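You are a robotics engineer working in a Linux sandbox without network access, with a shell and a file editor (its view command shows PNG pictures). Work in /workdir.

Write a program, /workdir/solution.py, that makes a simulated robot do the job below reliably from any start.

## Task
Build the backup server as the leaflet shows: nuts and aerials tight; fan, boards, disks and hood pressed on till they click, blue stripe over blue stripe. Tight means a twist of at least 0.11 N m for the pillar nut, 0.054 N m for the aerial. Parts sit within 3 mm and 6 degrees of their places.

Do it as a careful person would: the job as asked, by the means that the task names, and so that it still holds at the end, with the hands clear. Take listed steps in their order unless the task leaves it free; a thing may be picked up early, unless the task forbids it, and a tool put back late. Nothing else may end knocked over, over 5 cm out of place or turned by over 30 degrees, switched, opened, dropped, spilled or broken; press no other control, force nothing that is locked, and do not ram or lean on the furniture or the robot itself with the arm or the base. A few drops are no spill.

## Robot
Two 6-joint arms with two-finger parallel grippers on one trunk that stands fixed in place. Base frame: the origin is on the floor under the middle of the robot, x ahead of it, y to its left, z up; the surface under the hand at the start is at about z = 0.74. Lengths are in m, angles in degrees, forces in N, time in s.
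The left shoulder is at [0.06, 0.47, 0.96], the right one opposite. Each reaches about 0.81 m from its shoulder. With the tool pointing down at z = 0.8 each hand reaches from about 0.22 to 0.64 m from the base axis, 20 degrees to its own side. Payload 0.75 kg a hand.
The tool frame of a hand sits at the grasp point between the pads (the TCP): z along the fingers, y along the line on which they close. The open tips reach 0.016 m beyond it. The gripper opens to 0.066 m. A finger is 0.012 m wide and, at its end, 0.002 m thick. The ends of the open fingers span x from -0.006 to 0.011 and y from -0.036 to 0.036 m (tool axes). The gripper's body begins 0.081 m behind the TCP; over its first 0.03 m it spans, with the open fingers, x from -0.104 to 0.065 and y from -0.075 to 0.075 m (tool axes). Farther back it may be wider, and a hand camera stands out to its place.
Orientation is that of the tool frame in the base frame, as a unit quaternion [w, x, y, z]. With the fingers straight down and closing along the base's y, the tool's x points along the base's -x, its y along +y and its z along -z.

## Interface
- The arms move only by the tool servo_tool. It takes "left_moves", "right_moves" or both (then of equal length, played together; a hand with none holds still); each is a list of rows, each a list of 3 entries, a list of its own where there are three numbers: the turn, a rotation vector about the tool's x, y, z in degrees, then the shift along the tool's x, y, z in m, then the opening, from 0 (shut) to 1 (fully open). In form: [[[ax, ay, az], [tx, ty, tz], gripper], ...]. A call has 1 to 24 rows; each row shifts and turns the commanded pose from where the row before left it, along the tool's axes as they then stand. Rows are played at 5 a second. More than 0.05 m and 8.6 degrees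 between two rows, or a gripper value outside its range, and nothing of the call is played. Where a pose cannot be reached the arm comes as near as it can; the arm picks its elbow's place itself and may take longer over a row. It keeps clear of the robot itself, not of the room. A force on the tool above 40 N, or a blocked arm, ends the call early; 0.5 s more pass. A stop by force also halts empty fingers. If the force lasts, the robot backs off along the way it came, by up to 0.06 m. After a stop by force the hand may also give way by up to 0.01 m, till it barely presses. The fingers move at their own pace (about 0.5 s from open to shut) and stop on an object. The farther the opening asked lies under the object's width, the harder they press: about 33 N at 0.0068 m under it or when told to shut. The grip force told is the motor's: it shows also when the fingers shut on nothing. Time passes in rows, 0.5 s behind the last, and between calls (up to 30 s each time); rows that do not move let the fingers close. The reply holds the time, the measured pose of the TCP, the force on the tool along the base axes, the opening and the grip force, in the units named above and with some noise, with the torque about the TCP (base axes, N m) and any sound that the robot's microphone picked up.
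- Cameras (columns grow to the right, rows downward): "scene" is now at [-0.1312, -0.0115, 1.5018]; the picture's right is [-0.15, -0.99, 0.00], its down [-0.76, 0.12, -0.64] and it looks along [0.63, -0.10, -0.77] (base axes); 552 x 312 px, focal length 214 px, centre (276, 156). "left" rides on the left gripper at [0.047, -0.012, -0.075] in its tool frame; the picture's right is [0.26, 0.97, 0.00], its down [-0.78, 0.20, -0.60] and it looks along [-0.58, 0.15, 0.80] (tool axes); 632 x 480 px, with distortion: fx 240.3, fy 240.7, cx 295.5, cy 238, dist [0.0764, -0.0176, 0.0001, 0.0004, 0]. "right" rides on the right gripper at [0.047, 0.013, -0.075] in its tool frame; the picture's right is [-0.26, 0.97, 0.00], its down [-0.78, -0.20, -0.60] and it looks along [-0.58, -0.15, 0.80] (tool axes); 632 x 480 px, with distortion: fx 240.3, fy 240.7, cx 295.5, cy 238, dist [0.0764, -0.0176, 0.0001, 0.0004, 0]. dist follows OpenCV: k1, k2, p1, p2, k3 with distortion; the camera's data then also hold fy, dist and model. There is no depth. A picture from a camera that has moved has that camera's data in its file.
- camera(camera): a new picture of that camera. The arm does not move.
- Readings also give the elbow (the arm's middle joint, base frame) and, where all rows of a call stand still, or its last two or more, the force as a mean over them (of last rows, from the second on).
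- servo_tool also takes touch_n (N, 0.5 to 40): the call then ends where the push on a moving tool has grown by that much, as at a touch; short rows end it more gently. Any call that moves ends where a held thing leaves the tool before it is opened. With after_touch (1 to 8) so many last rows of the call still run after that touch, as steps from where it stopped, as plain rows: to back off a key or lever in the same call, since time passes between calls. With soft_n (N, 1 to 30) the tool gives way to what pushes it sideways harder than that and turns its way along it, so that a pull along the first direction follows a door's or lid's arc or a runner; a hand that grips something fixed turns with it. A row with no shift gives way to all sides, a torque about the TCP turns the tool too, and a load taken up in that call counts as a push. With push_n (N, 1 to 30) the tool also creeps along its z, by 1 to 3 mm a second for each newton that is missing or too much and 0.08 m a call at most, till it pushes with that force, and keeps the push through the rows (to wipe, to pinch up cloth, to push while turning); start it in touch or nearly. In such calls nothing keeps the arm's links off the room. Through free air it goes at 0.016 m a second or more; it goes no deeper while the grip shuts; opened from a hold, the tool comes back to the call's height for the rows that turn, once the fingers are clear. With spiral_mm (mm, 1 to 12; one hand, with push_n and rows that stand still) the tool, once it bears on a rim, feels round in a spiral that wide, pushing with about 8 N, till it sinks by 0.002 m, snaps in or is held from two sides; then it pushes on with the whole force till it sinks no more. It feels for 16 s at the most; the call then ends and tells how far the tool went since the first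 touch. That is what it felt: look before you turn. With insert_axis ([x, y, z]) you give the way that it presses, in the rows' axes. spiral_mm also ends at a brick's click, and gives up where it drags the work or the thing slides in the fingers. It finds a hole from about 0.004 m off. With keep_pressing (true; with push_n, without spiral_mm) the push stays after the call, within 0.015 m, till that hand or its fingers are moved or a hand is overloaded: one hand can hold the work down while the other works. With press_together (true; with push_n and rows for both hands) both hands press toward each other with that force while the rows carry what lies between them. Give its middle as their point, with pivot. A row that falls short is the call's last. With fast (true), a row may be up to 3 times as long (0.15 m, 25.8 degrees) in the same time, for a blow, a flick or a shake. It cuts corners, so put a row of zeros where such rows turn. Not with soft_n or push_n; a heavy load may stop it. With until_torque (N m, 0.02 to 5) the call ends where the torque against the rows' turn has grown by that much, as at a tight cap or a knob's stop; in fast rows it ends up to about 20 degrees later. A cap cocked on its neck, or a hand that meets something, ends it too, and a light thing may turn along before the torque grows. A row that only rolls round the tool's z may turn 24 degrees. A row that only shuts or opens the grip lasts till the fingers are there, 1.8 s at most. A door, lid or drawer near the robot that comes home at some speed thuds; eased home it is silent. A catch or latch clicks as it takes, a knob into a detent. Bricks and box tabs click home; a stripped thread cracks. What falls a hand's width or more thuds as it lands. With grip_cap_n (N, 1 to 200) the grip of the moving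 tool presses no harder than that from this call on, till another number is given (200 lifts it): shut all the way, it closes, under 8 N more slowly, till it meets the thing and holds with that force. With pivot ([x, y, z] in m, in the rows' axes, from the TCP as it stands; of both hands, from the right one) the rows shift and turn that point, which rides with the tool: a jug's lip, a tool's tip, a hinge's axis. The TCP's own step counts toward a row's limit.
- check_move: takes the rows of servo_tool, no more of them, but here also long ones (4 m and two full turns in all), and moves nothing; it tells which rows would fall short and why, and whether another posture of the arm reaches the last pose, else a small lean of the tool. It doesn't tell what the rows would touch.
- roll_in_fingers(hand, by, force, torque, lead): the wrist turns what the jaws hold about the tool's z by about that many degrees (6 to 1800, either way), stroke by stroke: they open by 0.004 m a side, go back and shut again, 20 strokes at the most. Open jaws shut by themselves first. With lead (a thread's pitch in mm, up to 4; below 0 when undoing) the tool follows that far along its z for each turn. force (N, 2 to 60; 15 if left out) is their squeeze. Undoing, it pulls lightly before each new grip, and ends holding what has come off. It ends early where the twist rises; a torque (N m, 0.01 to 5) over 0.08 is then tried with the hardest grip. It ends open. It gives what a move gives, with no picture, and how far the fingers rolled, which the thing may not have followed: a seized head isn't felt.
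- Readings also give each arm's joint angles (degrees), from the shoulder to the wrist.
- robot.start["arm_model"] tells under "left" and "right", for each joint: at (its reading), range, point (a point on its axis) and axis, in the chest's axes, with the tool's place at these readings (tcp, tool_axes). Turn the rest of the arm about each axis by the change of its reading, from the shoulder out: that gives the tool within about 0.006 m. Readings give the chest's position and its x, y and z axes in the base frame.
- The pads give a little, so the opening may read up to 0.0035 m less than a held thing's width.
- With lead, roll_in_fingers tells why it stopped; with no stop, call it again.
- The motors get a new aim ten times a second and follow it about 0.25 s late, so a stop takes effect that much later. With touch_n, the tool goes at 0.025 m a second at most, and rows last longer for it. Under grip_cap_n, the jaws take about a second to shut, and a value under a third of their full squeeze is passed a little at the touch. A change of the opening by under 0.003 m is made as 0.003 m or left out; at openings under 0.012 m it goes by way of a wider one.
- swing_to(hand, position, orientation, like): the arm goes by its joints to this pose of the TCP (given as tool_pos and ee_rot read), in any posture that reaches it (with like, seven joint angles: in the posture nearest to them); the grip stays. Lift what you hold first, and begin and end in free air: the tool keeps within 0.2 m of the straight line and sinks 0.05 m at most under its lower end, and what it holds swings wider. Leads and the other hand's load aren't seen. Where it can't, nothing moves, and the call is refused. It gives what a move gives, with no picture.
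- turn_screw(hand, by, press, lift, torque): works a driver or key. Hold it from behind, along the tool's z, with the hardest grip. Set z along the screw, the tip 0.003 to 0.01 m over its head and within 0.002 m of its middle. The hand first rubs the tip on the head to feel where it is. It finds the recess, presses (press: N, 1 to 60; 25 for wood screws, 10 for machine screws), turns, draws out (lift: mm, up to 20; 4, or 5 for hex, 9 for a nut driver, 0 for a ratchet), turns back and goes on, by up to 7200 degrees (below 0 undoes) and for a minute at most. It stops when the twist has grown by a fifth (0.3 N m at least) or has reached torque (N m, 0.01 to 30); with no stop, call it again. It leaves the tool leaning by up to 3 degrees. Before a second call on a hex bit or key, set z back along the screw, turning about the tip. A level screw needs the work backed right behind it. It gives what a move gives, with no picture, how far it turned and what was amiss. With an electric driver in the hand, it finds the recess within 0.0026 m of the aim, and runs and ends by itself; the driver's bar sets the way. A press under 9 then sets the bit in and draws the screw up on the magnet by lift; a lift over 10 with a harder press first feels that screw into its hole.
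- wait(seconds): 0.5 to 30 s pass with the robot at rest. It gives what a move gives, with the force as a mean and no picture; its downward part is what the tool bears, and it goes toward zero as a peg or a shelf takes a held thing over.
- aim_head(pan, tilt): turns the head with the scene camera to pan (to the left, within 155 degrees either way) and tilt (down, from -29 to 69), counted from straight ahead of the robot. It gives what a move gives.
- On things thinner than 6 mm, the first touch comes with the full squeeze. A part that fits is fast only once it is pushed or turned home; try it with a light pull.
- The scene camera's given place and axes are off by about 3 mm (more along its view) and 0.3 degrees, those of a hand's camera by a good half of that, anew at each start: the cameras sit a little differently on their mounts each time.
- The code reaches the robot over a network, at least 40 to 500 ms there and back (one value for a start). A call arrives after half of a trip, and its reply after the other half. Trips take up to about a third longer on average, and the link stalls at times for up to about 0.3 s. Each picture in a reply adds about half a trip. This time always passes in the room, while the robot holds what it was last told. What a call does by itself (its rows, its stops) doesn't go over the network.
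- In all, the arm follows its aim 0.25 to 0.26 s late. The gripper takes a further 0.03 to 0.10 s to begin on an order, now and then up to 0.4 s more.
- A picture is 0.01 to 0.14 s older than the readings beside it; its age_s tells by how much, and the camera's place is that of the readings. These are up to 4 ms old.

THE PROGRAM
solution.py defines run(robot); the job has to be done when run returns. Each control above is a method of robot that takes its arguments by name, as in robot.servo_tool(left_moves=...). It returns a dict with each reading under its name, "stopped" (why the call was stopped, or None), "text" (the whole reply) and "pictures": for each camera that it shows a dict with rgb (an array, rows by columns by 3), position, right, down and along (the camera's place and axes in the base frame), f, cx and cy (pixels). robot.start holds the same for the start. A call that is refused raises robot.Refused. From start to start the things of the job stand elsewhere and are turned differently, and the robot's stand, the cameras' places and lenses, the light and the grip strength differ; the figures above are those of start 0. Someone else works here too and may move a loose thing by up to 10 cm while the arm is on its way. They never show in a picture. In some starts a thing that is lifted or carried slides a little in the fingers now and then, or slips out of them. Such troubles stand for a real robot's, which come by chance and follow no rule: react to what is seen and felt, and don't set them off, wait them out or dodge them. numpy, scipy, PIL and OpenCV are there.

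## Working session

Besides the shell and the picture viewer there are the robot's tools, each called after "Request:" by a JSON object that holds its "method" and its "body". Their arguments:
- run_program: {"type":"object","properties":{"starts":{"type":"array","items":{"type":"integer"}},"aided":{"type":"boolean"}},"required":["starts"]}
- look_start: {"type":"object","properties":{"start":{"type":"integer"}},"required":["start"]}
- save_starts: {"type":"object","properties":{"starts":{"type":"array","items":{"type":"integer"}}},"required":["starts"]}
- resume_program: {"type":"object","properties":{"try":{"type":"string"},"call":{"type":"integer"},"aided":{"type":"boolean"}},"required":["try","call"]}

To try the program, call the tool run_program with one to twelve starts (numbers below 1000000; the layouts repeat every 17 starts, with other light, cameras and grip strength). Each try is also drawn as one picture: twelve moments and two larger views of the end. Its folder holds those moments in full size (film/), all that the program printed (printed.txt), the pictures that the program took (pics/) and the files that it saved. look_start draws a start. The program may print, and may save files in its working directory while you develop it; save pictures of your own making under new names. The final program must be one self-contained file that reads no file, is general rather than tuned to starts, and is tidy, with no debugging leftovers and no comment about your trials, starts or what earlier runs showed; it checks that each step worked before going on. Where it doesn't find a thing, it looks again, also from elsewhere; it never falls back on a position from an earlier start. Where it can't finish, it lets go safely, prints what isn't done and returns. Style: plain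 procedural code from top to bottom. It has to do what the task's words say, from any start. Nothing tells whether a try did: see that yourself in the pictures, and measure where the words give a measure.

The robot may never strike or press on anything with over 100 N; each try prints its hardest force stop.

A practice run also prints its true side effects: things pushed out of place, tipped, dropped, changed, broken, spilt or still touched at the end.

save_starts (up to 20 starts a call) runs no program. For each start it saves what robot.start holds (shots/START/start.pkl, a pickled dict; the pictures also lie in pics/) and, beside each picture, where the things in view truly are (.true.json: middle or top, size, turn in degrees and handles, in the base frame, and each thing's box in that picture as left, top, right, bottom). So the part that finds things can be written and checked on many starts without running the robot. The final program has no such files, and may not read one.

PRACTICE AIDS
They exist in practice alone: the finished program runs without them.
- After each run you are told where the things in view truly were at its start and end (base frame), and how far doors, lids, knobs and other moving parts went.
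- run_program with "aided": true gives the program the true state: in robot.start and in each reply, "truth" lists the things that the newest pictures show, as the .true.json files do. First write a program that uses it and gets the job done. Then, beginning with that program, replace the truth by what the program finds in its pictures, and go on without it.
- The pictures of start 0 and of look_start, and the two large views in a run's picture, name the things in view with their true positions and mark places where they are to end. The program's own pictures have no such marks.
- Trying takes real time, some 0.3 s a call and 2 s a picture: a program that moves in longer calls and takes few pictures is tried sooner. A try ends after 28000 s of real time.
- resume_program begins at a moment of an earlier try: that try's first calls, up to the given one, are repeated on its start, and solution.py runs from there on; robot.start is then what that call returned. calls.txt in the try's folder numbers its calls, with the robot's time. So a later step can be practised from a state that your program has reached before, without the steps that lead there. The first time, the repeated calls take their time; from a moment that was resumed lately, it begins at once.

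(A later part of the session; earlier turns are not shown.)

```bash
cd /workdir; cat src/45_looking.py src/47_search.py
```

```text
# ---------------------------------------------------------------- looking

def take_view(hand):
    view = make_view(listen(SESSION["robot"].camera(camera=hand))["pictures"][hand])
    view.update(hand=hand, width=ARMS[hand]["width"], joints=joints_for(hand, view["told"] @ inverse(MOUNTS[hand])))
    ARMS[hand]["joints"] = view["joints"]
    stand_at(hand, view["joints"])
    return view


def recall(view):
    """Puts the hand, in thought, where it was when it took this view."""
    stand_at(view["hand"], view["joints"])
    return view


def back_to_now():
    for hand in HANDS:
        stand_at(hand, ARMS[hand]["joints"])


def fingers_of(hand, width):
    return [(FINGERS[side], pose_of(hand) @ shift(y=side * width / 2)) for side in SIDES]


def bodies_before(hand, but=None):
    """All known things, and the other hand if it is at work, with their poses."""
    worker = other(hand)
    return ([(shape_of(name), pose_of(name)) for name in THINGS if name in NODES and name != but]
            + (fingers_of(worker, ARMS[worker]["width"]) + [(HAND_BODY, pose_of(worker))] if held_by(worker) else []))


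def bodies_in(view, but=None):
    """The hand's own fingers and all that is before them, with their poses in the camera's frame."""
    eye = inverse(pose_of(view["hand"] + " camera"))
    return [(shape, eye @ pose) for shape, pose in fingers_of(view["hand"], view["width"]) + bodies_before(view["hand"], but)]


def take_in(view, name, fit, floor):
    """Lets the filter learn from a fit, but never more than `floor` allows."""
    soften = np.linalg.inv(np.eye(6) + fit["told"] @ floor)
    learn(view["hand"] + " camera", name, soften @ fit["told"], soften @ (fit["told"] + fit["trust"]) @ fit["twist"])


def look_at_fingers(view):
    """The empty fingers tell how the camera sits on its mount."""
    tip, heel = np.array([8.54, 0.05, 16.66]), np.array([-1.85, 0.05, 16.66])
    lines = ((tip, heel, np.linspace(0.25, 0.75, 5)), (heel, np.array([-23.14, 5.72, -45]), np.linspace(0.04, 0.85, 30)),
             (tip, np.array([19.95, 30.21, -45]), np.linspace(0.04, 0.45, 30)))
    points = np.vstack([((a + np.outer(shares, b - a)) * MM + Y * view["width"] / 2) * (1, side, 1)
                        for side in SIDES for a, b, shares in lines])
    steps = np.vstack([np.tile(unit(b - a) * (1, side, 1) * MM, (len(shares), 1)) for side in SIDES for a, b, shares in lines])
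    edges = dict(points=points, steps=steps, change=np.full((len(points), 3), 100.0), signed=np.zeros(len(points), bool))
    hand = view["hand"]
    pose, trust, twist = between(hand + " camera", hand), np.linalg.inv(doubt_between(hand + " camera", hand)), np.zeros(6)
    for reach in (9, 5, 3):
        twist, told, share = settle_twist(view, edges, pose, twist, trust, reach)
    if share > 0.5:
        take_in(view, hand, dict(twist=twist, told=told, trust=trust), spread(0.3, 0.3))


def fit_thing(view, name, extra=0):
    camera = view["hand"] + " camera"
    doubt = doubt_between(camera, name) + spread(0.05, 0.05) + extra
    return fit_shape(view, shape_of(name), between(camera, name), doubt, bodies_in(view, name), pose_of(camera)[2, :3])


def notice(view, name, shifted=np.zeros((6, 6)), mover=None):
    """Looks for a thing where it should be, or within the doubt `shifted` by which it or `mover` may have gone.

    True if it is there, False if not, None if this view cannot tell.
    """
    fit = fit_thing(view, name, shifted)
    if fit is None:
        return None
    if fit["share"] < (0.42 if shifted.any() else 0.33) or fit["surprise"] > 6:
        return False
    shape = shape_of(name)
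    loosen(mover or name, shifted)
    take_in(view, name, fit, spread_about(frame(p=fit["edges"]["points"].mean(0)), 0.12, 0.012 / norm(shape["high"] - shape["low"])))
    return True


def face_of(name):
    """What shows of a thing: of the closed case, that is the hood."""
    return "hood" if name == "case" and in_place("hood") else name


def creep(shifts, turns):
    """The doubt that comes of a thing sliding on the table."""
    return spread((shifts, shifts, 0.1), (0.1, 0.1, turns))


def slip(hand, shifts, turns):
    """The doubt that comes of the held part sliding between the pads."""
    return spread_about(ARMS[hand]["grip"]["pads"], (shifts, 0.03, shifts), (0.1, turns, 0.1))


def shown(view, name):
    """How large a thing stands in a view, counting only what is not hidden."""
    eye, shape = inverse(pose_of(recall(view)["hand"] + " camera")), shape_of(name)
    probes = np.array([(x, y, 0.8) for x in np.linspace(0, 1, 4) for y in np.linspace(0, 1, 4)])
    points = apply(eye @ pose_of(name), shape["low"] + (shape["high"] - shape["low"]) * probes)
    clear = in_picture(view, project(view, points)) & (points[:, 2] > 0.02)
    others = bodies_in(view, name)[:len(FINGERS) if name in HOLDERS else None]
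    clear &= cast(points / points[:, 2:], others, eye[:3, 2])[0] > points[:, 2]
    return clear.mean() ** 2 * max(-unit(points.mean(0)) @ eye[:3, 2], 0) / norm(points.mean(0))


def make_sure(view, name):
    """Learns from a view where a thing is, and what it rides on. Breaks off if they are gone."""
    root = root_of(name)
    seen = [notice(view, thing) for thing in dict.fromkeys((face_of(root), face_of(name)))]
    if False in seen and True not in seen and not notice(view, face_of(root), creep(3, 2), root):
        lose(root)


def look(hand, *names):
    """Takes a picture and learns from it where the held part and these things are."""
    view, held = take_view(hand), held_by(hand)
    if held is None:
        look_at_fingers(view)
    elif kind_of(held) not in EDGE_ON:
        loosen(held, slip(hand, 0.25, 0.4))
        if notice(view, held) is False:
            notice(view, held, slip(hand, 4, 9))
    for name in names:
        make_sure(view, name)
    return view


def look_round(view, but=None):
    """Checks that the other things in plain view are still in their places."""
    for name in THINGS:
        if name in NODES and NODES[name]["parent"] is None and name not in SESSION["dim"] | {but}:
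            if shown(view, face_of(name)) > 3:
                make_sure(view, name)


# ---------------------------------------------------------------- searching the table

CELL = 3 * MM
CELLS = np.stack(np.meshgrid(np.arange(0.14, 0.72, CELL), np.arange(-0.45, 0.60, CELL), indexing="ij"), -1)
LYING = {"nut": at(-20, 0, 4.46) @ spin(Y, 82.3 * DEG), "aerial": at(-40, 0, 7.1) @ spin(Y, 91.8 * DEG)}
# The colour that gives a thing away, the height at which it shows (mm), and the turns that its patch leaves open.
SIGNS = {"case": ("board", 10, (0, 180)), "hood": ("hood", 86, (0, 180)), "card holder": ("wood", 14, (0, 180)),
         "peg holder": ("wood", 14, (0, 180)), "fan": ("red", 10, (0, 22, 45, 67)), "nut": ("brass", 8, (0, 180)),
         "heat sink": ("fins", 20, (0, 22, 45, 67, 90, 112, 135, 157)), "processor": ("board", 2, (0,)),
         "aerial": ("black", 8, (0, 180))}


def rests_of(name):
    """The ways in which a thing may rest on the table."""
    return ([LYING[kind_of(name)]] if kind_of(name) in LYING else []) + [np.eye(4)]


def tint(rgb):
    """Redness, blueness and brightness, as logarithms against the table's colour."""
    level = np.log((np.asarray(rgb, np.float32) + 8) / (np.array(LOOKS["table"][0], np.float32) + 8))
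    return np.stack([level[..., 0] - level[..., 1], level[..., 2] - level[..., 1], level[..., 1]], -1)


def likeness(view, look):
    """How much each pixel looks like this material, from 0 to 1."""
    if "tint" not in view:
        view["tint"] = tint(view["image"] / view["gain"].astype(np.float32))
    aim = tint(LOOKS["table" if look == "fins" else look][0])
    colour, strength = view["tint"][..., :2], norm(aim[:2])
    if strength < 0.2:
        off = (view["tint"] - aim) / (0.07 + 0.1 * strength, 0.07 + 0.1 * strength, {"table": 0.5, "hood": 0.3}.get(look, 0.7))
    else:
        along, across = colour @ aim[:2] / strength, colour @ (aim[1], -aim[0]) / strength
        off = np.dstack([np.log(np.maximum(along, 1e-3) / strength) / (0.45 if look == "wood" else 0.75),
                         np.arctan2(across, along) / 0.25, (view["tint"][..., 2] - aim[2]) / 0.8])
    like = np.exp(-0.5 * (np.square(np.square(off))).sum(-1)).astype(np.float32)
    if look == "fins":
        grey = np.log(view["rgb"].mean(-1, dtype=np.float32) + 20)
        stripes = cv2.medianBlur(cv2.blur(np.abs(grey - cv2.medianBlur(grey, 5)), (3, 3)), 5)
        like = cv2.blur(like, (5, 5)) * np.clip(stripes / 0.04 - 0.5, 0, 1)
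    return like


def camera_of(view):
    node = NODES[view["hand"]]
    return tool_pose(view["hand"], view["joints"] + node["offsets"]) @ NODES[view["hand"] + " camera"]["pose"]


def table_map(views, look, height):
    """For each cell of the table, the best likeness that any view shows at this height over it."""
    points = np.dstack([CELLS, np.full(CELLS.shape[:2], TABLE_Z + height)])
    best = np.zeros(CELLS.shape[:2], np.float32)
    for view in views:
        seen = apply(inverse(camera_of(view)), points)
        pixels = project(view, seen)
        best = np.maximum(best, sample(likeness(view, look), pixels) * (in_picture(view, pixels) & (seen[..., 2] > 0.05)))
    return best


def stencil(shape, rest, look):
    """The thing from above: positive where it has this look, negative on a band round that patch."""
    size = int(np.abs(apply(rest, [shape["low"], shape["high"]])).max() * 1.5 / CELL + 7)
    inside = np.zeros((2 * size + 1, 2 * size + 1), np.uint8)
    for solid in [solid for solid in shape["solids"] if solid["look"] == look or solid["seen"] == 1]:
        outline = apply(rest, solid_corners(solid))[:, 1::-1] / CELL + size
        cv2.fillConvexPoly(inside, cv2.convexHull(np.round(outline * 16).astype(np.int32)), int(solid["look"] == look), shift=4)
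    outer = cv2.fillConvexPoly(inside.copy(), cv2.convexHull(cv2.findNonZero(inside)), 1)
    band = cv2.dilate(outer, np.ones((11, 11))) - cv2.dilate(outer, np.ones((3, 3)))
    return (inside / inside.sum() - band / band.sum()).astype(np.float32)


def likely_places(name, views, rest, count):
    """The poses on the table at which the views show the most of the thing's colour."""
    look, height, turns = SIGNS[kind_of(name)]
    found = table_map(views, look, height * MM)
    for other in THINGS:
        if other in NODES and other != name and not rides_on(other, "peg holder") and pose_of(other)[2, 3] < TABLE_Z + 0.05:
            local = apply(inverse(pose_of(other)), np.dstack([CELLS, np.full(found.shape, pose_of(other)[2, 3])]))
            if SIGNS.get(kind_of(other), ("",))[0] == look or kind_of(other) in ("hood", "disk"):
                found[((local > shape_of(other)["low"] - CELL) & (local < shape_of(other)["high"] + CELL)).all(-1)] = 0
    kernel = stencil(shape_of(name), rest, look)
    yaws = np.arange(0, 360 if name == "case" else 180, 5 if len(turns) < 3 else 30)
    middle = (len(kernel) // 2,) * 2
    scores = np.array([cv2.filter2D(found, -1, cv2.warpAffine(kernel, cv2.getRotationMatrix2D(middle, float(yaw), 1), kernel.shape),
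                                    borderType=cv2.BORDER_CONSTANT) for yaw in yaws])
    best, places = scores.max(0), []
    while len(places) < count and best.max() > 0.15:
        cell = np.unravel_index(best.argmax(), best.shape)
        places.append([flat(*CELLS[cell], (yaws[scores[:, cell[0], cell[1]].argmax()] + extra) * DEG) for extra in turns])
        best[norm(CELLS - CELLS[cell]) < 0.025] = 0
    return places


def best_first(views, name):
    worth = [shown(view, name) for view in views]
    return [views[i] for i in np.argsort(worth)[::-1] if worth[i] > 0.05 * max(worth)]


def support(view, name):
    """The share of a thing's edges that the view shows at their places."""
    eye = inverse(pose_of(recall(view)["hand"] + " camera"))
    pose = eye @ pose_of(name)
    edges = visible_edges(view, shape_of(name), pose, bodies_in(view), eye[:3, 2])
    if len(edges["points"]) < 8:
        return 0.25
    find_edges(view, edges, pose, 4)
    return edge_misfit(view, edges, pose, 2.5)[1].mean()


def stored_in(holder):
    return [part for part in STORES if STORES[part][0] == holder and part not in SESSION["taken"]]


def lay(name, place, rest, shifts, turns):
    """Notes a thing as resting on the table; a holder is noted with its parts."""
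    rolls = kind_of(name) in RODS and rest[2, 2] < 0.9
    note(name, None, place @ rest,
         spread_about(inverse(rest), (shifts, shifts, 7 if rolls else 0.2), (0.1, 15 if rolls else 0.1, turns)))
    for part in stored_in(name):
        note(part, name, STORES[part][1], spread((0.5, 0.5, 0.2), 1.0))


def on_top(name, place, rest):
    """The place, lifted till the thing lies on what is there."""
    lifted = frame(p=np.outer(np.arange(0, 0.11, 2 * MM), Z)) @ place
    return lifted[(clearance(lifted @ rest, balls_of(name), [name], table=False) > -1.5 * MM).argmax()]


def trial_places(name, views, rest):
    """Fits a thing at its likely places. Gives each one that a view bears out, with its score."""
    trials, turns = [], 3 if name in LARGE else 9
    for places in likely_places(name, views, rest, 3):
        if name not in LARGE:
            tops = [on_top(name, place, rest) for place in places]
            places = [top for top in tops if top[2, 3] > TABLE_Z + 4 * MM] + places
        lay(name, places[0], rest, 4, turns)
        for view in best_first(views, name)[:1 if name in LARGE else 2]:
            for place in places:
                lay(name, place, rest, 4, turns)
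                fit = fit_thing(recall(view), name)
                if fit is not None and fit["share"] > 0.3:
                    NODES[name]["pose"] = pose_of(view["hand"] + " camera") @ fit["pose"]
                    shares = [fit["share"]] + [support(view, part) for part in stored_in(name)]
                    trials.append((np.mean(shares) * (1 - 5 / len(fit["edges"]["points"])), place, rest, turns))
        if trials and max(trial[0] for trial in trials) > 0.62:
            break
    return trials


def search(name, views, rests):
    """Looks for a thing anywhere on the table, resting in one of these ways, and notes it. False if no view shows it."""
    before = {key: dict(node) for key, node in NODES.items()}
    trials = [trial for rest in rests for trial in trial_places(name, views, rest) if trial[0] > 0.36]
    if not trials:
        NODES.clear()
        NODES.update(before)
        return False
    place, rest, turns = max(trials, key=lambda trial: trial[0])[1:]
    lay(name, place, rest, 4, turns)
    for view in best_first(views, name):
        notice(recall(view), name)
    return True


def ground(name):
    """Takes in that a loose part touches what lies under it."""
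    drops = np.arange(6, -12, -0.25) * MM
    clear = clearance(frame(p=np.outer(drops, Z)) @ pose_of(name), balls_of(name), [name]) > 0
    if clear[0] and not clear[-1]:
        level = frame(pose_of(name)[:3, :3].T)
        insist(None, name, above(pose_of(name), drops[clear.argmin()]), spread_about(level, (50, 50, 0.4), 90))


def think_again(views):
    """Goes through the views once more from the present estimate, which is now near enough for every fit."""
    DOUBT[:] = 0
    for hand in HANDS:
        loosen(hand, WOBBLE)
        loosen(hand + " camera", MOUNT_DOUBT)
        loosen(hand + " joints", 0.15 * OFFSETS_DOUBT)
        look_at_fingers(recall(next(view for view in views if view["hand"] == hand)))
    found = [name for name in THINGS if name in NODES and NODES[name]["parent"] is None]
    for name in found:
        rest = rests_of(name)[0]
        lay(name, pose_of(name) @ inverse(rest), rest, 4, 3)
    for name in found:
        for view in best_first(views, name):
            notice(recall(view), name)
        if kind_of(name) in RODS:
            ground(name)


def covered(name, margin, pose=None):
    """The cells of the table that lie under a thing or within this margin of it."""
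    shape, pose = shape_of(name), pose_of(name) if pose is None else pose
    corners = apply(pose, shape["low"] + (shape["high"] - shape["low"]) * np.array(list(np.ndindex(2, 2, 2))))
    cells = np.zeros(CELLS.shape[:2], np.uint8)
    cv2.fillConvexPoly(cells, cv2.convexHull(np.round((corners[:, :2] - CELLS[0, 0])[:, ::-1] / CELL).astype(np.int32)), 1)
    return cv2.distanceTransform(1 - cells, cv2.DIST_L2, 5) * CELL <= margin


def map_the_table(views):
    """Notes for each cell how far it is from the table's edges and from things that are no part of the job."""
    bare = table_map(views, "table", 0) > 0.3
    under = np.any([covered(name, 0) for name in THINGS], axis=0)
    rows, columns = np.flatnonzero(under.any(1)), np.flatnonzero(under.any(0))
    SESSION["far"] = CELLS[rows[-1], 0, 0] + 0.01
    bare |= np.any([covered(name, 0.045 if name == "hood" else 0.02) for name in THINGS], axis=0)
    near = np.flatnonzero(bare[:, columns[0]:columns[-1]].mean(1) > 0.75)[0]
    bare[:near] = bare[rows[-1] + 4:] = bare[:, :max(columns[0] - 3, 0)] = False
    bare = cv2.medianBlur(bare.astype(np.uint8), 5)
    SESSION["bare"] = cv2.distanceTransform(np.pad(bare, 1), cv2.DIST_L2, 5)[1:-1, 1:-1] * CELL


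def camera_at(x, y, z, tip, swivel):
    """A hand's camera that looks down, tipped forward and swivelled by so many degrees."""
    return frame(turn(Z, swivel * DEG) @ turn(Y, -tip * DEG) @ np.array([[0, 1, 0], [1, 0, 0], [0, 0, -1]]), (x, y, z))


LOOKOUTS = ({"left": ((0.30, 0.13, 1.09, 22, 0), (0.31, 0.10, 1.12, 48, -10), (0.33, 0.33, 1.12, 50, 5), (0.29, 0.32, 1.13, 28, 0)),
             "right": ((0.30, -0.13, 1.09, 20, 0), (0.28, -0.06, 1.12, 38, 10), (0.34, -0.14, 1.12, 52, 0))},
            {"left": ((0.42, 0.19, 1.08, 38, -30), (0.47, 0.32, 1.08, 34, 0), (0.29, 0.05, 1.08, 24, -20), (0.38, 0.46, 1.10, 25, 0)),
             "right": ((0.42, -0.19, 1.08, 38, 30), (0.47, -0.33, 1.08, 32, 10), (0.30, -0.30, 1.08, 15, 0))})


def views_from(lookouts):
    views = []
    for hand in HANDS:
        if held_by(hand) != "hood":
            park(other(hand))
            for lookout in lookouts[hand]:
                travel(hand, joints_for(hand, camera_at(*lookout) @ inverse(MOUNTS[hand])))
                views.append(take_view(hand))
            park(hand)
    return views


def first_survey():
    """Finds all that the job needs, and maps the table."""
    views = []
    for lookouts in LOOKOUTS:
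        views += views_from(lookouts)
        for hand in HANDS:
            look_at_fingers(recall(next(view for view in views[::-1] if view["hand"] == hand)))
        missing = [name for name in LARGE + ("fan", "heat sink", "nut 1", "nut 2")
                   if name not in NODES and not search(name, views, rests_of(name)[:1])]
        if not missing:
            think_again(views)
            map_the_table(views)
        back_to_now()
        if not missing:
            return
    raise Trouble("not found: " + ", ".join(missing))


def still_near(name, views):
    """Looks for a thing within a few centimetres of where it was."""
    face = face_of(name)
    return any([notice(recall(view), face, creep(shifts, shifts / 2), name)
                for view, shifts in zip(best_first(views, face), (8, 2, 2))])


def find_again(name, views):
    """Notes where the views show a thing that has gone astray. False if they do not."""
    if name in NODES and (name in LARGE or NODES[name]["parent"] in THINGS) and still_near(name, views):
        return True
    if face_of(name) != name:
        seat = SEATS["hood"][1]
        if not search("hood", views, [seat]):
            return False
        note("case", None, pose_of("hood") @ inverse(seat), creep(2, 1))
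        note("hood", "case", seat, spread(0.2, 0.1))
        return True
    if kind_of(name) not in SIGNS or not search(name, views, rests_of(name)):
        return name in NODES and still_near(name, views)
    SESSION["taken"].add(name)
    if kind_of(name) in RODS:
        ground(name)
    return True


def find(name):
    """Looks all over the table for a thing that has gone astray."""
    was, views = pose_of(name)[:3, 3] if name in NODES else np.zeros(3), []
    for lookouts in LOOKOUTS:
        views += views_from(lookouts)
        found = find_again(name, views)
        back_to_now()
        if found:
            SESSION["astray"].remove(name)
            if norm(pose_of(name)[:3, 3] - was) < 5 * MM:
                SESSION["dim"].add(name)
            return
    raise Trouble("the " + name + " is nowhere to be seen")
```

```bash
cd /workdir; cat src/50_grips.py src/55_case.py src/60_handling.py
```

```text
# ---------------------------------------------------------------- ways to hold the parts

LEANS = (0, -8, 8, -16, 16, -24, 24, -32, 32, -40, 40)


def pinch(point, axis, width, depth, leans=LEANS, cost=0.0, play=5, fits=32, tip=TIP):
    """Grips at a point of a part (mm) that close along an axis and lean about it, the tips `depth` beyond the point.

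    With a lean of up to `fits` degrees, a grip also serves to fit the part.
    """
    grips = []
    for lean in leans:
        for side in SIDES:
            along = turn(axis, lean * DEG) @ (X if axis is Z else -Z)
            pads = frame(np.array([np.cross(side * axis, along), side * axis, along]).T, np.array(point) * MM)
            reach = depth - 4 * abs(np.sin(lean * DEG)) * (fits > 0)
            grips.append(dict(pads=pads, pose=pads @ frame(p=reach * MM * Z - tip), width=width * MM, lean=lean,
                              opening=min(width + 2 * play, 66) * MM, cost=cost, fits=abs(lean) <= fits and axis is not Z))
    return grips


GRIPS = {
    "processor": [grip for axis in (X, Y) for grip in pinch((0, 0, 2.5), axis, 38, 2.2, LEANS[:7])],
    "heat sink": pinch((0, 0, 14), X, 46.2, 8) + pinch((0, 0, 18), X, 46.2, 4, cost=0.3, play=3),
    "fan": [grip for axis in (X, Y) for grip in pinch((0, 0, 7), axis, 46, 4.5)],
    "nut": (pinch((0, 0, 29), Y, 14.8, 5.5, (0,), fits=0, tip=TIP * Z)
            + pinch((0, 0, 28), Y, 14.8, 4, (-38, -44, -52, -67, -82, -97, -112, -127), fits=0)
            + pinch((0, 0, 28), Y, 14.8, 3, (-33, -44, -82, -120, -131), cost=0.3, play=11, fits=0)
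            + pinch((0, 0, 28), Y, 14.8, 3, (-60, -82, -104), cost=0.3, play=2.5, fits=0)
            + pinch((0, 0, 14), Y, 9, 3, (-67, -82, -97), cost=0.3, play=4, fits=0)
            + pinch((0, 0, 12), Y, 9, 1, (-37, -52, -112, -127), cost=0.6, play=8, fits=0)
            + pinch((0, 0, 17), Z, 33.6, 2.5, (0,), cost=0.5, play=4, fits=0)
            + pinch((0, 0, 17), Z, 33.6, 0.5, (-45, -25, 25, 45), cost=0.8, fits=0)),
    "wireless card": pinch((0, 0, 25), Y, 4, 9, play=4),
    "memory": pinch((0, 0, 24), X, 4, 9, play=3.5),
    "disk": pinch((0, 0, 60), X, 10, 10, play=4),
    "hood": [grip for x in (0, -20, 20) for grip in pinch((x, 0, 96), Y, 14, 8, LEANS + (-48, 48), abs(x) / 50, fits=48)],
    "aerial": pinch((0, 0, 68), Y, 9.3, 8, (0,), fits=0, tip=TIP * Z) + pinch((0, 0, 55), Y, 10, 2.5, (-20, -35, -48, -68, -92, -115), fits=0),
    "case": (pinch((45, 0, 21.5), X, 15.8, 7, play=4) + pinch((13, 0, 16.5), X, 9.56, 3, cost=0.3)
             + pinch((77, 0, 21.5), X, 15.8, 7, cost=0.5, play=3.5) + pinch((-79, 0, 16.5), X, 9.56, 3, cost=0.9, play=3.5)
             + [grip for y in (-68.6, 68.6) for grip in pinch((0, y, 17.5), Y, 2, 4, cost=0.9, play=4)]
             + pinch((0, 0, 104.7), Y, 14, 8)),
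}
WEIGHTS = {"hood": 2.0}
# How far over its seat a part has to be held before it goes down (mm).
HEADROOM = {"hood": 50, "disk": 22}


def spins(count):
    return spin(Z, np.arange(count) * 2 * np.pi / count)


def stances(name):
    """The poses that a part may be taken to have when it is gripped, and what each costs.

    A rod looks the same when it is spun, and a lying one swings into line between the closing pads.
    """
    pose = pose_of(name)
    if kind_of(name) not in RODS or holder_of(name):
        return pose[None], np.zeros(1)
    if abs(pose[2, 2]) > 0.9:
        return pose @ spins(24), np.zeros(24)
    pose = pose @ spin(Z, np.arctan2(pose[2, 1], pose[2, 0]) + np.pi)
    head = shift(*apply(pose, 0.65 * shape_of(name)["high"] * Z))
    roll, skew = np.array([(roll, skew) for roll in (0, -11, 11, -22, 22) for skew in (0, -12, 12, -24, 24, -36, 36)]).T
    return head @ spin(Z, skew * DEG) @ inverse(head) @ pose @ spin(Z, roll * DEG), np.abs(roll) / 40 + np.abs(skew) / 40


def picking_costs(name):
    """The stances of a part where it is now, and the cost of each grip on each."""
    poses, extra = stances(name)
    if holder_of(name):
        return poses, np.array([[[0 if held_by(hand) == name and ARMS[hand]["grip"] is grip else np.inf
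                                  for grip in GRIPS[kind_of(name)]] for hand in HANDS]])
    costs = grip_costs(name, poses) + extra[:, None, None]
    for i, grip in enumerate(GRIPS[kind_of(name)] if kind_of(name) in RODS else ()):
        fingers = np.einsum("sij,bj->sbi", inverse(pose_of(name)) @ poses @ grip["pose"], hand_points(grip["opening"]))
        costs[shape_gaps(shape_of(name), fingers[..., :3], 1).min(1) < 2 * MM, :, i] = np.inf
    return poses, costs


def hand_points(width):
    return hand_balls(width) * (1, 1, 1, 0) + (0, 0, 0, 1)


def seat_of(name):
    """Where a part belongs; where what takes it is not in place yet, where it will belong."""
    base, seat = SEATS[name]
    return (pose_of(base) if base == "case" or in_place(base) else seat_of(base)) @ seat


def seat_turns(name):
    """The turns about its own axis with which a part fits its seat."""
    return spins({"heat sink": 2, "fan": 4, "nut": 24, "aerial": 24}.get(kind_of(name), 1))


def ease(hand, tools):
    """What it costs a hand to work at these poses: more when it leans or is near a limit, and endless beyond."""
    room = joint_room(readings_for(hand, tools))
    return np.where(room > 0, 0.9 * (1 - tools[..., 2, 2] ** 2) + 0.4 * np.maximum(1 - room / (12 * DEG), 0) ** 2, np.inf)


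def grip_costs(name, poses, wanted=True, headroom=10):
    """The cost of each grip of each hand on a part at each of these poses; endless where it is not to be had."""
    grips = GRIPS[kind_of(name)]
    tools = poses[:, None] @ np.array([grip["pose"] for grip in grips])
    costs = np.stack([np.maximum(ease(hand, tools), ease(hand, above(tools, headroom * MM))) for hand in HANDS], 1)
    costs += [grip["cost"] for grip in grips] + np.where(wanted, 0, np.inf)
    for i, grip in enumerate(grips):
        balls = hand_balls(grip["opening"])
        live = np.flatnonzero(np.isfinite(costs[:, :, i]).any(1))
        lowest = (tools[live, i, 2, :3] @ balls[:, :3].T - balls[:, 3]).min(1, initial=1) + tools[live, i, 2, 3]
        costs[live[lowest < TABLE_Z - 1.5 * MM], :, i] = np.inf
        live = live[lowest >= TABLE_Z - 1.5 * MM]
        gaps = clearance(tools[live, i], balls, [name], table=False, enough=4 * MM)
        costs[live, :, i] += np.where(gaps > -1 * MM, 0.5 * (1 - gaps / (4 * MM)) ** 2, np.inf)[:, None]
    return costs


def fitting_costs(name):
    kind = kind_of(name)
    return grip_costs(name, seat_of(name) @ seat_turns(name), [grip["fits"] for grip in GRIPS[kind]], HEADROOM.get(kind, 10))


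# ---------------------------------------------------------------- planning a part's way to its seat

def room_map(but, overhang=0.0):
    """For each cell of the table, how far it is from the edges and from all things but these."""
    taken = np.any([covered(name, 0) for name in THINGS if name in NODES and not any(rides_on(name, b) for b in but)], axis=0)
    return np.minimum(SESSION["bare"] + overhang * (SESSION["bare"] > 0),
                      cv2.distanceTransform((~taken).astype(np.uint8), cv2.DIST_L2, 5) * CELL - CELL / 2)


def footprint_room(name, poses, room):
    """The least value of a map of the table under a thing, at each of these poses."""
    shape = shape_of(name)
    steps = [np.linspace(low, high, 2 + int((high - low) / 0.022)) for low, high in zip(shape["low"], shape["high"])]
    steps[2] = steps[2][:1] if poses[..., 2, 2].min() > 0.99 else steps[2]
    least = np.full(poses.shape[:-2], np.inf)
    for point in np.stack(np.meshgrid(*steps), -1).reshape(-1, 3):
        cell = np.clip(np.round((poses[..., :2, :3] @ point + poses[..., :2, 3] - CELLS[0, 0]) / CELL), 0, np.array(room.shape) - 1)
        least = np.minimum(least, room[cell[..., 0].astype(int), cell[..., 1].astype(int)])
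    return least


def resting_places(name, room):
    """Free places for a part, as poses by spot and by turn, and what each costs."""
    rests = [np.eye(4)] + ([LYING["nut"]] if kind_of(name) == "nut" else [])
    spots = CELLS[::4, ::4][room[::4, ::4] > 0.012]
    spots = spots[np.argsort(-np.minimum(footprint_room(name, frame(p=np.c_[spots, 0 * spots[:, 0]])[:, None] @ spins(8), room).max(1), 0.05)
                             + 0.1 * np.abs(spots[:, 1]))]
    chosen = []
    for spot in spots:
        if all(norm(spot - taken) > 0.02 + 0.1 * abs(spot[1]) for taken in chosen) and len(chosen) < 70:
            chosen.append(spot)
    poses = np.array([shift(*spot, TABLE_Z) @ spins(24) @ rest for spot in chosen for rest in rests])
    gaps = footprint_room(name, poses, room)
    return poses, np.where(gaps > 0.008, 1 + 0.5 * np.maximum(1 - gaps / 0.03, 0) ** 2, np.inf)


def next_hop(name, fitting, room=None):
    """The first hop of the best way to the seat: the part's stance, the hand, the grip and where to leave it.

    That last is None where this grip serves to fit the part. With `room` given, the part is left within it in any case.
    """
    grips, fitting = GRIPS[kind_of(name)], fitting.min(0)
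    starts, now = picking_costs(name)
    direct = togo = fitting + (0 if room is None else np.inf)
    if (now + togo).min() > 1.3 and kind_of(name) not in EDGE_ON:
        poses, tolls = resting_places(name, room_map([name]) if room is None else room)
        spins_freely = (kind_of(name) in RODS) & (poses[:, :, 2, 2] > 0.9)
        wanted = np.isfinite(tolls).reshape(-1, 1, 1) & ([grip["cost"] == 0 or grip["fits"] for grip in grips] | np.isfinite(now).any((0, 1)))
        costs = grip_costs(name, poses.reshape(-1, 4, 4), wanted).reshape(*tolls.shape, *fitting.shape)
        togo = fitting
        for _ in range(4):
            onward = np.minimum((costs + togo).min((2, 3)), np.inf if room is None else 9)
            onward = np.where(spins_freely, onward.min(1, keepdims=True), onward)
            via = (costs + (onward + tolls)[..., None, None]).reshape(-1, *fitting.shape)
            togo = np.minimum(fitting, via.min(0))
        togo = np.minimum(direct, via.min(0))
    if not np.isfinite((now + togo).min()):
        raise Trouble("no grip leads the " + name + " to its seat")
    stance, hand, grip = np.unravel_index((now + togo).argmin(), now.shape)
    target = None if togo[hand, grip] == direct[hand, grip] else poses.reshape(-1, 4, 4)[via[:, hand, grip].argmin()]
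    return starts[stance], HANDS[hand], grips[grip], target


# ---------------------------------------------------------------- planning where the case is worked on

# What it costs to change the grip on a part by setting it down, and to slide the case once more.
HOP_TOLLS = {"aerial": 2.5, "hood": 30, "wireless card": 30, "memory": 30, "disk": 30}
SLIDE_TOLL = 0.8


def in_case(name):
    """A part's seat in the case's frame."""
    return np.eye(4) if name == "case" else in_case(SEATS[name][0]) @ SEATS[name][1]


def work_costs(poses, names):
    """For each pose of the case, how hard it is to fit these parts there, going by the arms' reach.

    The aerials count for little as long as the hood is off, as the closed case is easy to slide.
    """
    total = np.zeros(len(poses))
    for name in names:
        kind = kind_of(name)
        grips, best = GRIPS[kind], np.full(len(poses), SLIDE_TOLL if kind == "aerial" and not in_place("hood") else 30.0)
        now = picking_costs(name)[1].min(0)
        toll = HOP_TOLLS.get(kind, 1.2)
        now = np.minimum(now, np.minimum(toll + now.min(1, keepdims=True), toll + 1.3))
        for i in range(0, len(grips), 2):
            for seat in in_case(name) @ seat_turns(name)[:1 if kind in RODS else None] if grips[i]["fits"] else ():
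                wrist = apply(above(seat, HEADROOM.get(kind, 10) * MM) @ grips[i]["pose"], -HAND_LENGTH * Z)
                for h, hand in enumerate(HANDS):
                    spare = 0.588 - norm(poses[:, :3, :3] @ wrist + poses[:, :3, 3] - SHOULDERS[hand])
                    cost = now[h, i:i + 2].min() + 2 * np.sin(grips[i]["lean"] * DEG) ** 2 + 0.5 * np.maximum(1 - spare / 0.025, 0) ** 2
                    best = np.minimum(best, np.where(spare > 0, cost, np.inf))
        total += best
    return total


def movable_parts():
    """The small parts that lie loose on the table and are not hard to pick up."""
    return [name for name in SEATS if name not in LARGE and NODES[name]["parent"] is None and picking_costs(name)[1].min() < 1.5]


def plan_case_path(names, stay_toll=-SLIDE_TOLL):
    """The poses through which to slide the case to the best place for fitting these parts."""
    start, first, loose = pose_of("case"), (36, 28, 0), movable_parts()
    grid = np.stack(np.meshgrid(start[0, 3] + np.arange(-36, 17) * 0.008, start[1, 3] + np.arange(-28, 29) * 0.008,
                                heading(start) + np.arange(72) * 5 * DEG, indexing="ij"), -1)
    poses = frame(turn(Z, grid[..., 2]), np.concatenate([grid[..., :2], np.full_like(grid[..., 2:], TABLE_Z)], -1))
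    gaps = footprint_room("case", poses, room_map(["case"] + loose + list(HANDS), 0.012))
    tolls = np.where(gaps >= np.clip(gaps[first], 0.001, 0.006), 0.03 + 0.2 * np.maximum(1 - gaps / 0.016, 0) ** 2, np.inf)
    tolls[[0, -1]] = tolls[:, [0, -1]] = np.inf
    in_way, free = np.zeros(tolls.shape), np.isfinite(tolls)
    for name in loose:
        in_way[free] += footprint_room("case", poses[free], np.where(covered(name, 0.016), 0.0, 1.0)) == 0
    tolls += 0.02 * in_way
    spent, before = np.full(tolls.shape, np.inf), None
    spent[first] = 0
    moves = [(axis, way) for axis in range(3) for way in SIDES]
    while not np.array_equal(spent, before):
        before = spent
        for axis, way in moves:
            spent = np.minimum(spent, np.roll(spent, way, axis) + tolls * (1.5 if axis == 2 else 1))
    open_nodes = np.argwhere(np.isfinite(spent))
    index = tuple(open_nodes.T)
    scores = spent[index] + 0.7 * in_way[index] + 10 * np.minimum(tolls[index], 0.25) + work_costs(poses[index], names)
    scores += np.where(spent[index] == 0, stay_toll, max(stay_toll, 0) * (spent[index] < 0.1))
    path = [open_nodes[scores.argmin()]]
    while spent[tuple(path[0])] > 0:
        around = [(path[0] + way * np.eye(3, dtype=int)[axis]) % spent.shape for axis, way in moves]
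        path.insert(0, min(around, key=lambda node: spent[tuple(node)]))
    path = grid[tuple(np.array(path).T)]
    path[:, 2] = np.unwrap(path[:, 2])
    for _ in range(6):
        path[1:-1] = (path[:-2] + 2 * path[1:-1] + path[2:]) / 4
    return np.array([flat(*node) for node in path])


def room_beside(path):
    """For each cell of the table, how far it is from the way of the case."""
    swept = np.any([covered("case", 0, pose) for pose in path], axis=0)
    return cv2.distanceTransform((~swept).astype(np.uint8), cv2.DIST_L2, 5) * CELL


def fitting_costs_at(case, name):
    """The costs of fitting a part once the case stands at this pose."""
    here, NODES["case"]["pose"] = NODES["case"]["pose"], case
    costs = fitting_costs(name)
    NODES["case"]["pose"] = here
    return costs


def case_grip_costs(path):
    """The cost of each grip of each hand on the case along this path; endless where a fitted part is in the way."""
    grips, closed = GRIPS["case"], in_place("hood")
    free = [(grip["pads"][2, 3] > 0.1) == closed
            and clearance(pose_of("case") @ grip["pose"], hand_balls(grip["opening"]), table=False) > -1.5 * MM for grip in grips]
    costs = grip_costs("case", path, free) + [np.sin(grip["lean"] * DEG) ** 2 for grip in grips]
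    return costs + np.array([[np.inf if held_by(hand) else 0] for hand in HANDS])


# ---------------------------------------------------------------- taking and leaving

# The case trails the hand that draws it, so the hand goes ahead by up to this twist.
SLIDE_LEAD = np.r_[np.full(3, 8 * MM), np.full(3, 5 * DEG)]


def reach_for(hand, pose):
    joints = readings_for(hand, pose)
    if joint_room(joints) < -4 * DEG:
        raise Trouble("a place is beyond the " + hand + " hand's reach")
    return joints


def holding(hand, pose):
    """The joint readings at which the held part has this pose."""
    return reach_for(hand, pose @ inverse(NODES[held_by(hand)]["pose"]))


def close_on(hand, name, grip):
    """Shuts the fingers, and breaks off if what they meet is not as wide as this grip should be."""
    set_width(hand, 0)
    if not max(0.2 * grip["width"], grip["width"] - 4.5 * MM) < ARMS[hand]["width"] < grip["width"] + 2.5 * MM:
        set_width(hand, max(grip["opening"], ARMS[hand]["width"] + 6 * MM))
        grip["cost"] += 0.3
        if kind_of(name) in RODS and in_place(name):
            del NODES[name]
        lose(name)


def pick(hand, name, stance, grip):
    """Closes the hand on a thing."""
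    offset = inverse(pose_of(name)) @ stance
    tool = offset @ grip["pose"]
    park(other(hand))
    set_width(hand, grip["opening"])
    travel(hand, raised(hand, reach_for(hand, pose_of(name) @ tool), 0.05))
    loosen(root_of(name), creep(0.5, 0.3))
    look_round(look(hand, name), root_of(name))
    move(hand, [raised(hand, reach_for(hand, pose_of(name) @ tool), 0.02)], 8 * MM)
    look(hand, name)
    goal = reach_for(hand, pose_of(name) @ tool)
    move(hand, [goal], 6 * MM)
    settle(hand, goal, 0.9 * MM if kind_of(name) in RODS else 1.3 * MM)
    close_on(hand, name, grip)
    reframe(name, offset)
    attach(name, hand)
    loosen(name, spread_about(grip["pads"], (0.7, 1.5, 0.7), 2.0))
    insist(hand, name, inverse(grip["pose"]), spread_about(grip["pads"], (30, 0.15, 30), (0.5, 60, 0.5)))
    ARMS[hand].update(grip=grip, load=WEIGHTS.get(name, 0.0))
    SESSION["taken"].add(name)
    SESSION["dim"].discard(name)


def on_table(name, shifts):
    """Takes in that a thing stands flat on the table."""
    pose = pose_of(name)
    insist(None, name, flat(pose[0, 3], pose[1, 3], heading(pose)), spread((300, 300, shifts), (0.1, 0.1, 300)))


def let_go(hand, parent):
    """Opens the hand and leaves the part with this parent."""
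    relax(hand)
    attach(held_by(hand), parent)
    ARMS[hand]["load"] = 0.0
    set_width(hand, ARMS[hand]["grip"]["opening"])


def put(hand, target):
    """Sets the held part down on the table."""
    name = held_by(hand)
    travel(hand, raised(hand, holding(hand, target), 0.03))
    look_round(look(hand))
    goal = holding(hand, above(target, 4 * MM))
    move(hand, [goal], 6 * MM)
    settle(hand, goal, 1.5 * MM)
    glide(hand, holding(hand, above(target, -2 * MM)), 6)
    let_go(hand, None)
    loosen(name, spread(1.5, 3))
    if target[2, 2] > 0.99:
        on_table(name, 0.3)
    rise(hand, 0.04)
    look(hand, name)


def release_case(hand):
    let_go(hand, None)
    loosen("case", spread(1.0, 1.5))
    on_table("case", 0.2)
    rise(hand, 0.05)
    look(hand, "case")


def slide_case(path):
    """Draws the case along these poses, as far as one hold allows. Gives the rest of the path."""
    gain = np.arange(len(path))[:, None, None] - 6 * np.maximum.accumulate(case_grip_costs(path), 0)
    if not np.isfinite(gain[1:].max()):
        raise Trouble("the case is out of reach")
    last, h, g = np.unravel_index(gain[1:].argmax(), gain[1:].shape)
    hand, grip, ahead = HANDS[h], GRIPS["case"][g], np.zeros(6)
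    pick(hand, "case", pose_of("case"), grip)
    for step in list(range(4, last, 4)) + [last + 1] * 2:
        glide(hand, readings_for(hand, above(path[step], -1 * MM) @ from_twist(ahead) @ grip["pose"]), 7)
        loosen("case", spread_about(grip["pads"], 1.5, 2.5))
        look(hand, "case")
        on_table("case", 2.0)
        lag = to_twist(inverse(pose_of("case")) @ path[step]) * (1, 1, 0, 0, 0, 1)
        ahead = np.clip(ahead + 0.6 * lag, -SLIDE_LEAD, SLIDE_LEAD)
        if (np.abs(lag) > 2 * SLIDE_LEAD).any():
            grip["cost"] += 0.3
            release_case(hand)
            return None
    release_case(hand)
    return path[last + 1:]
```

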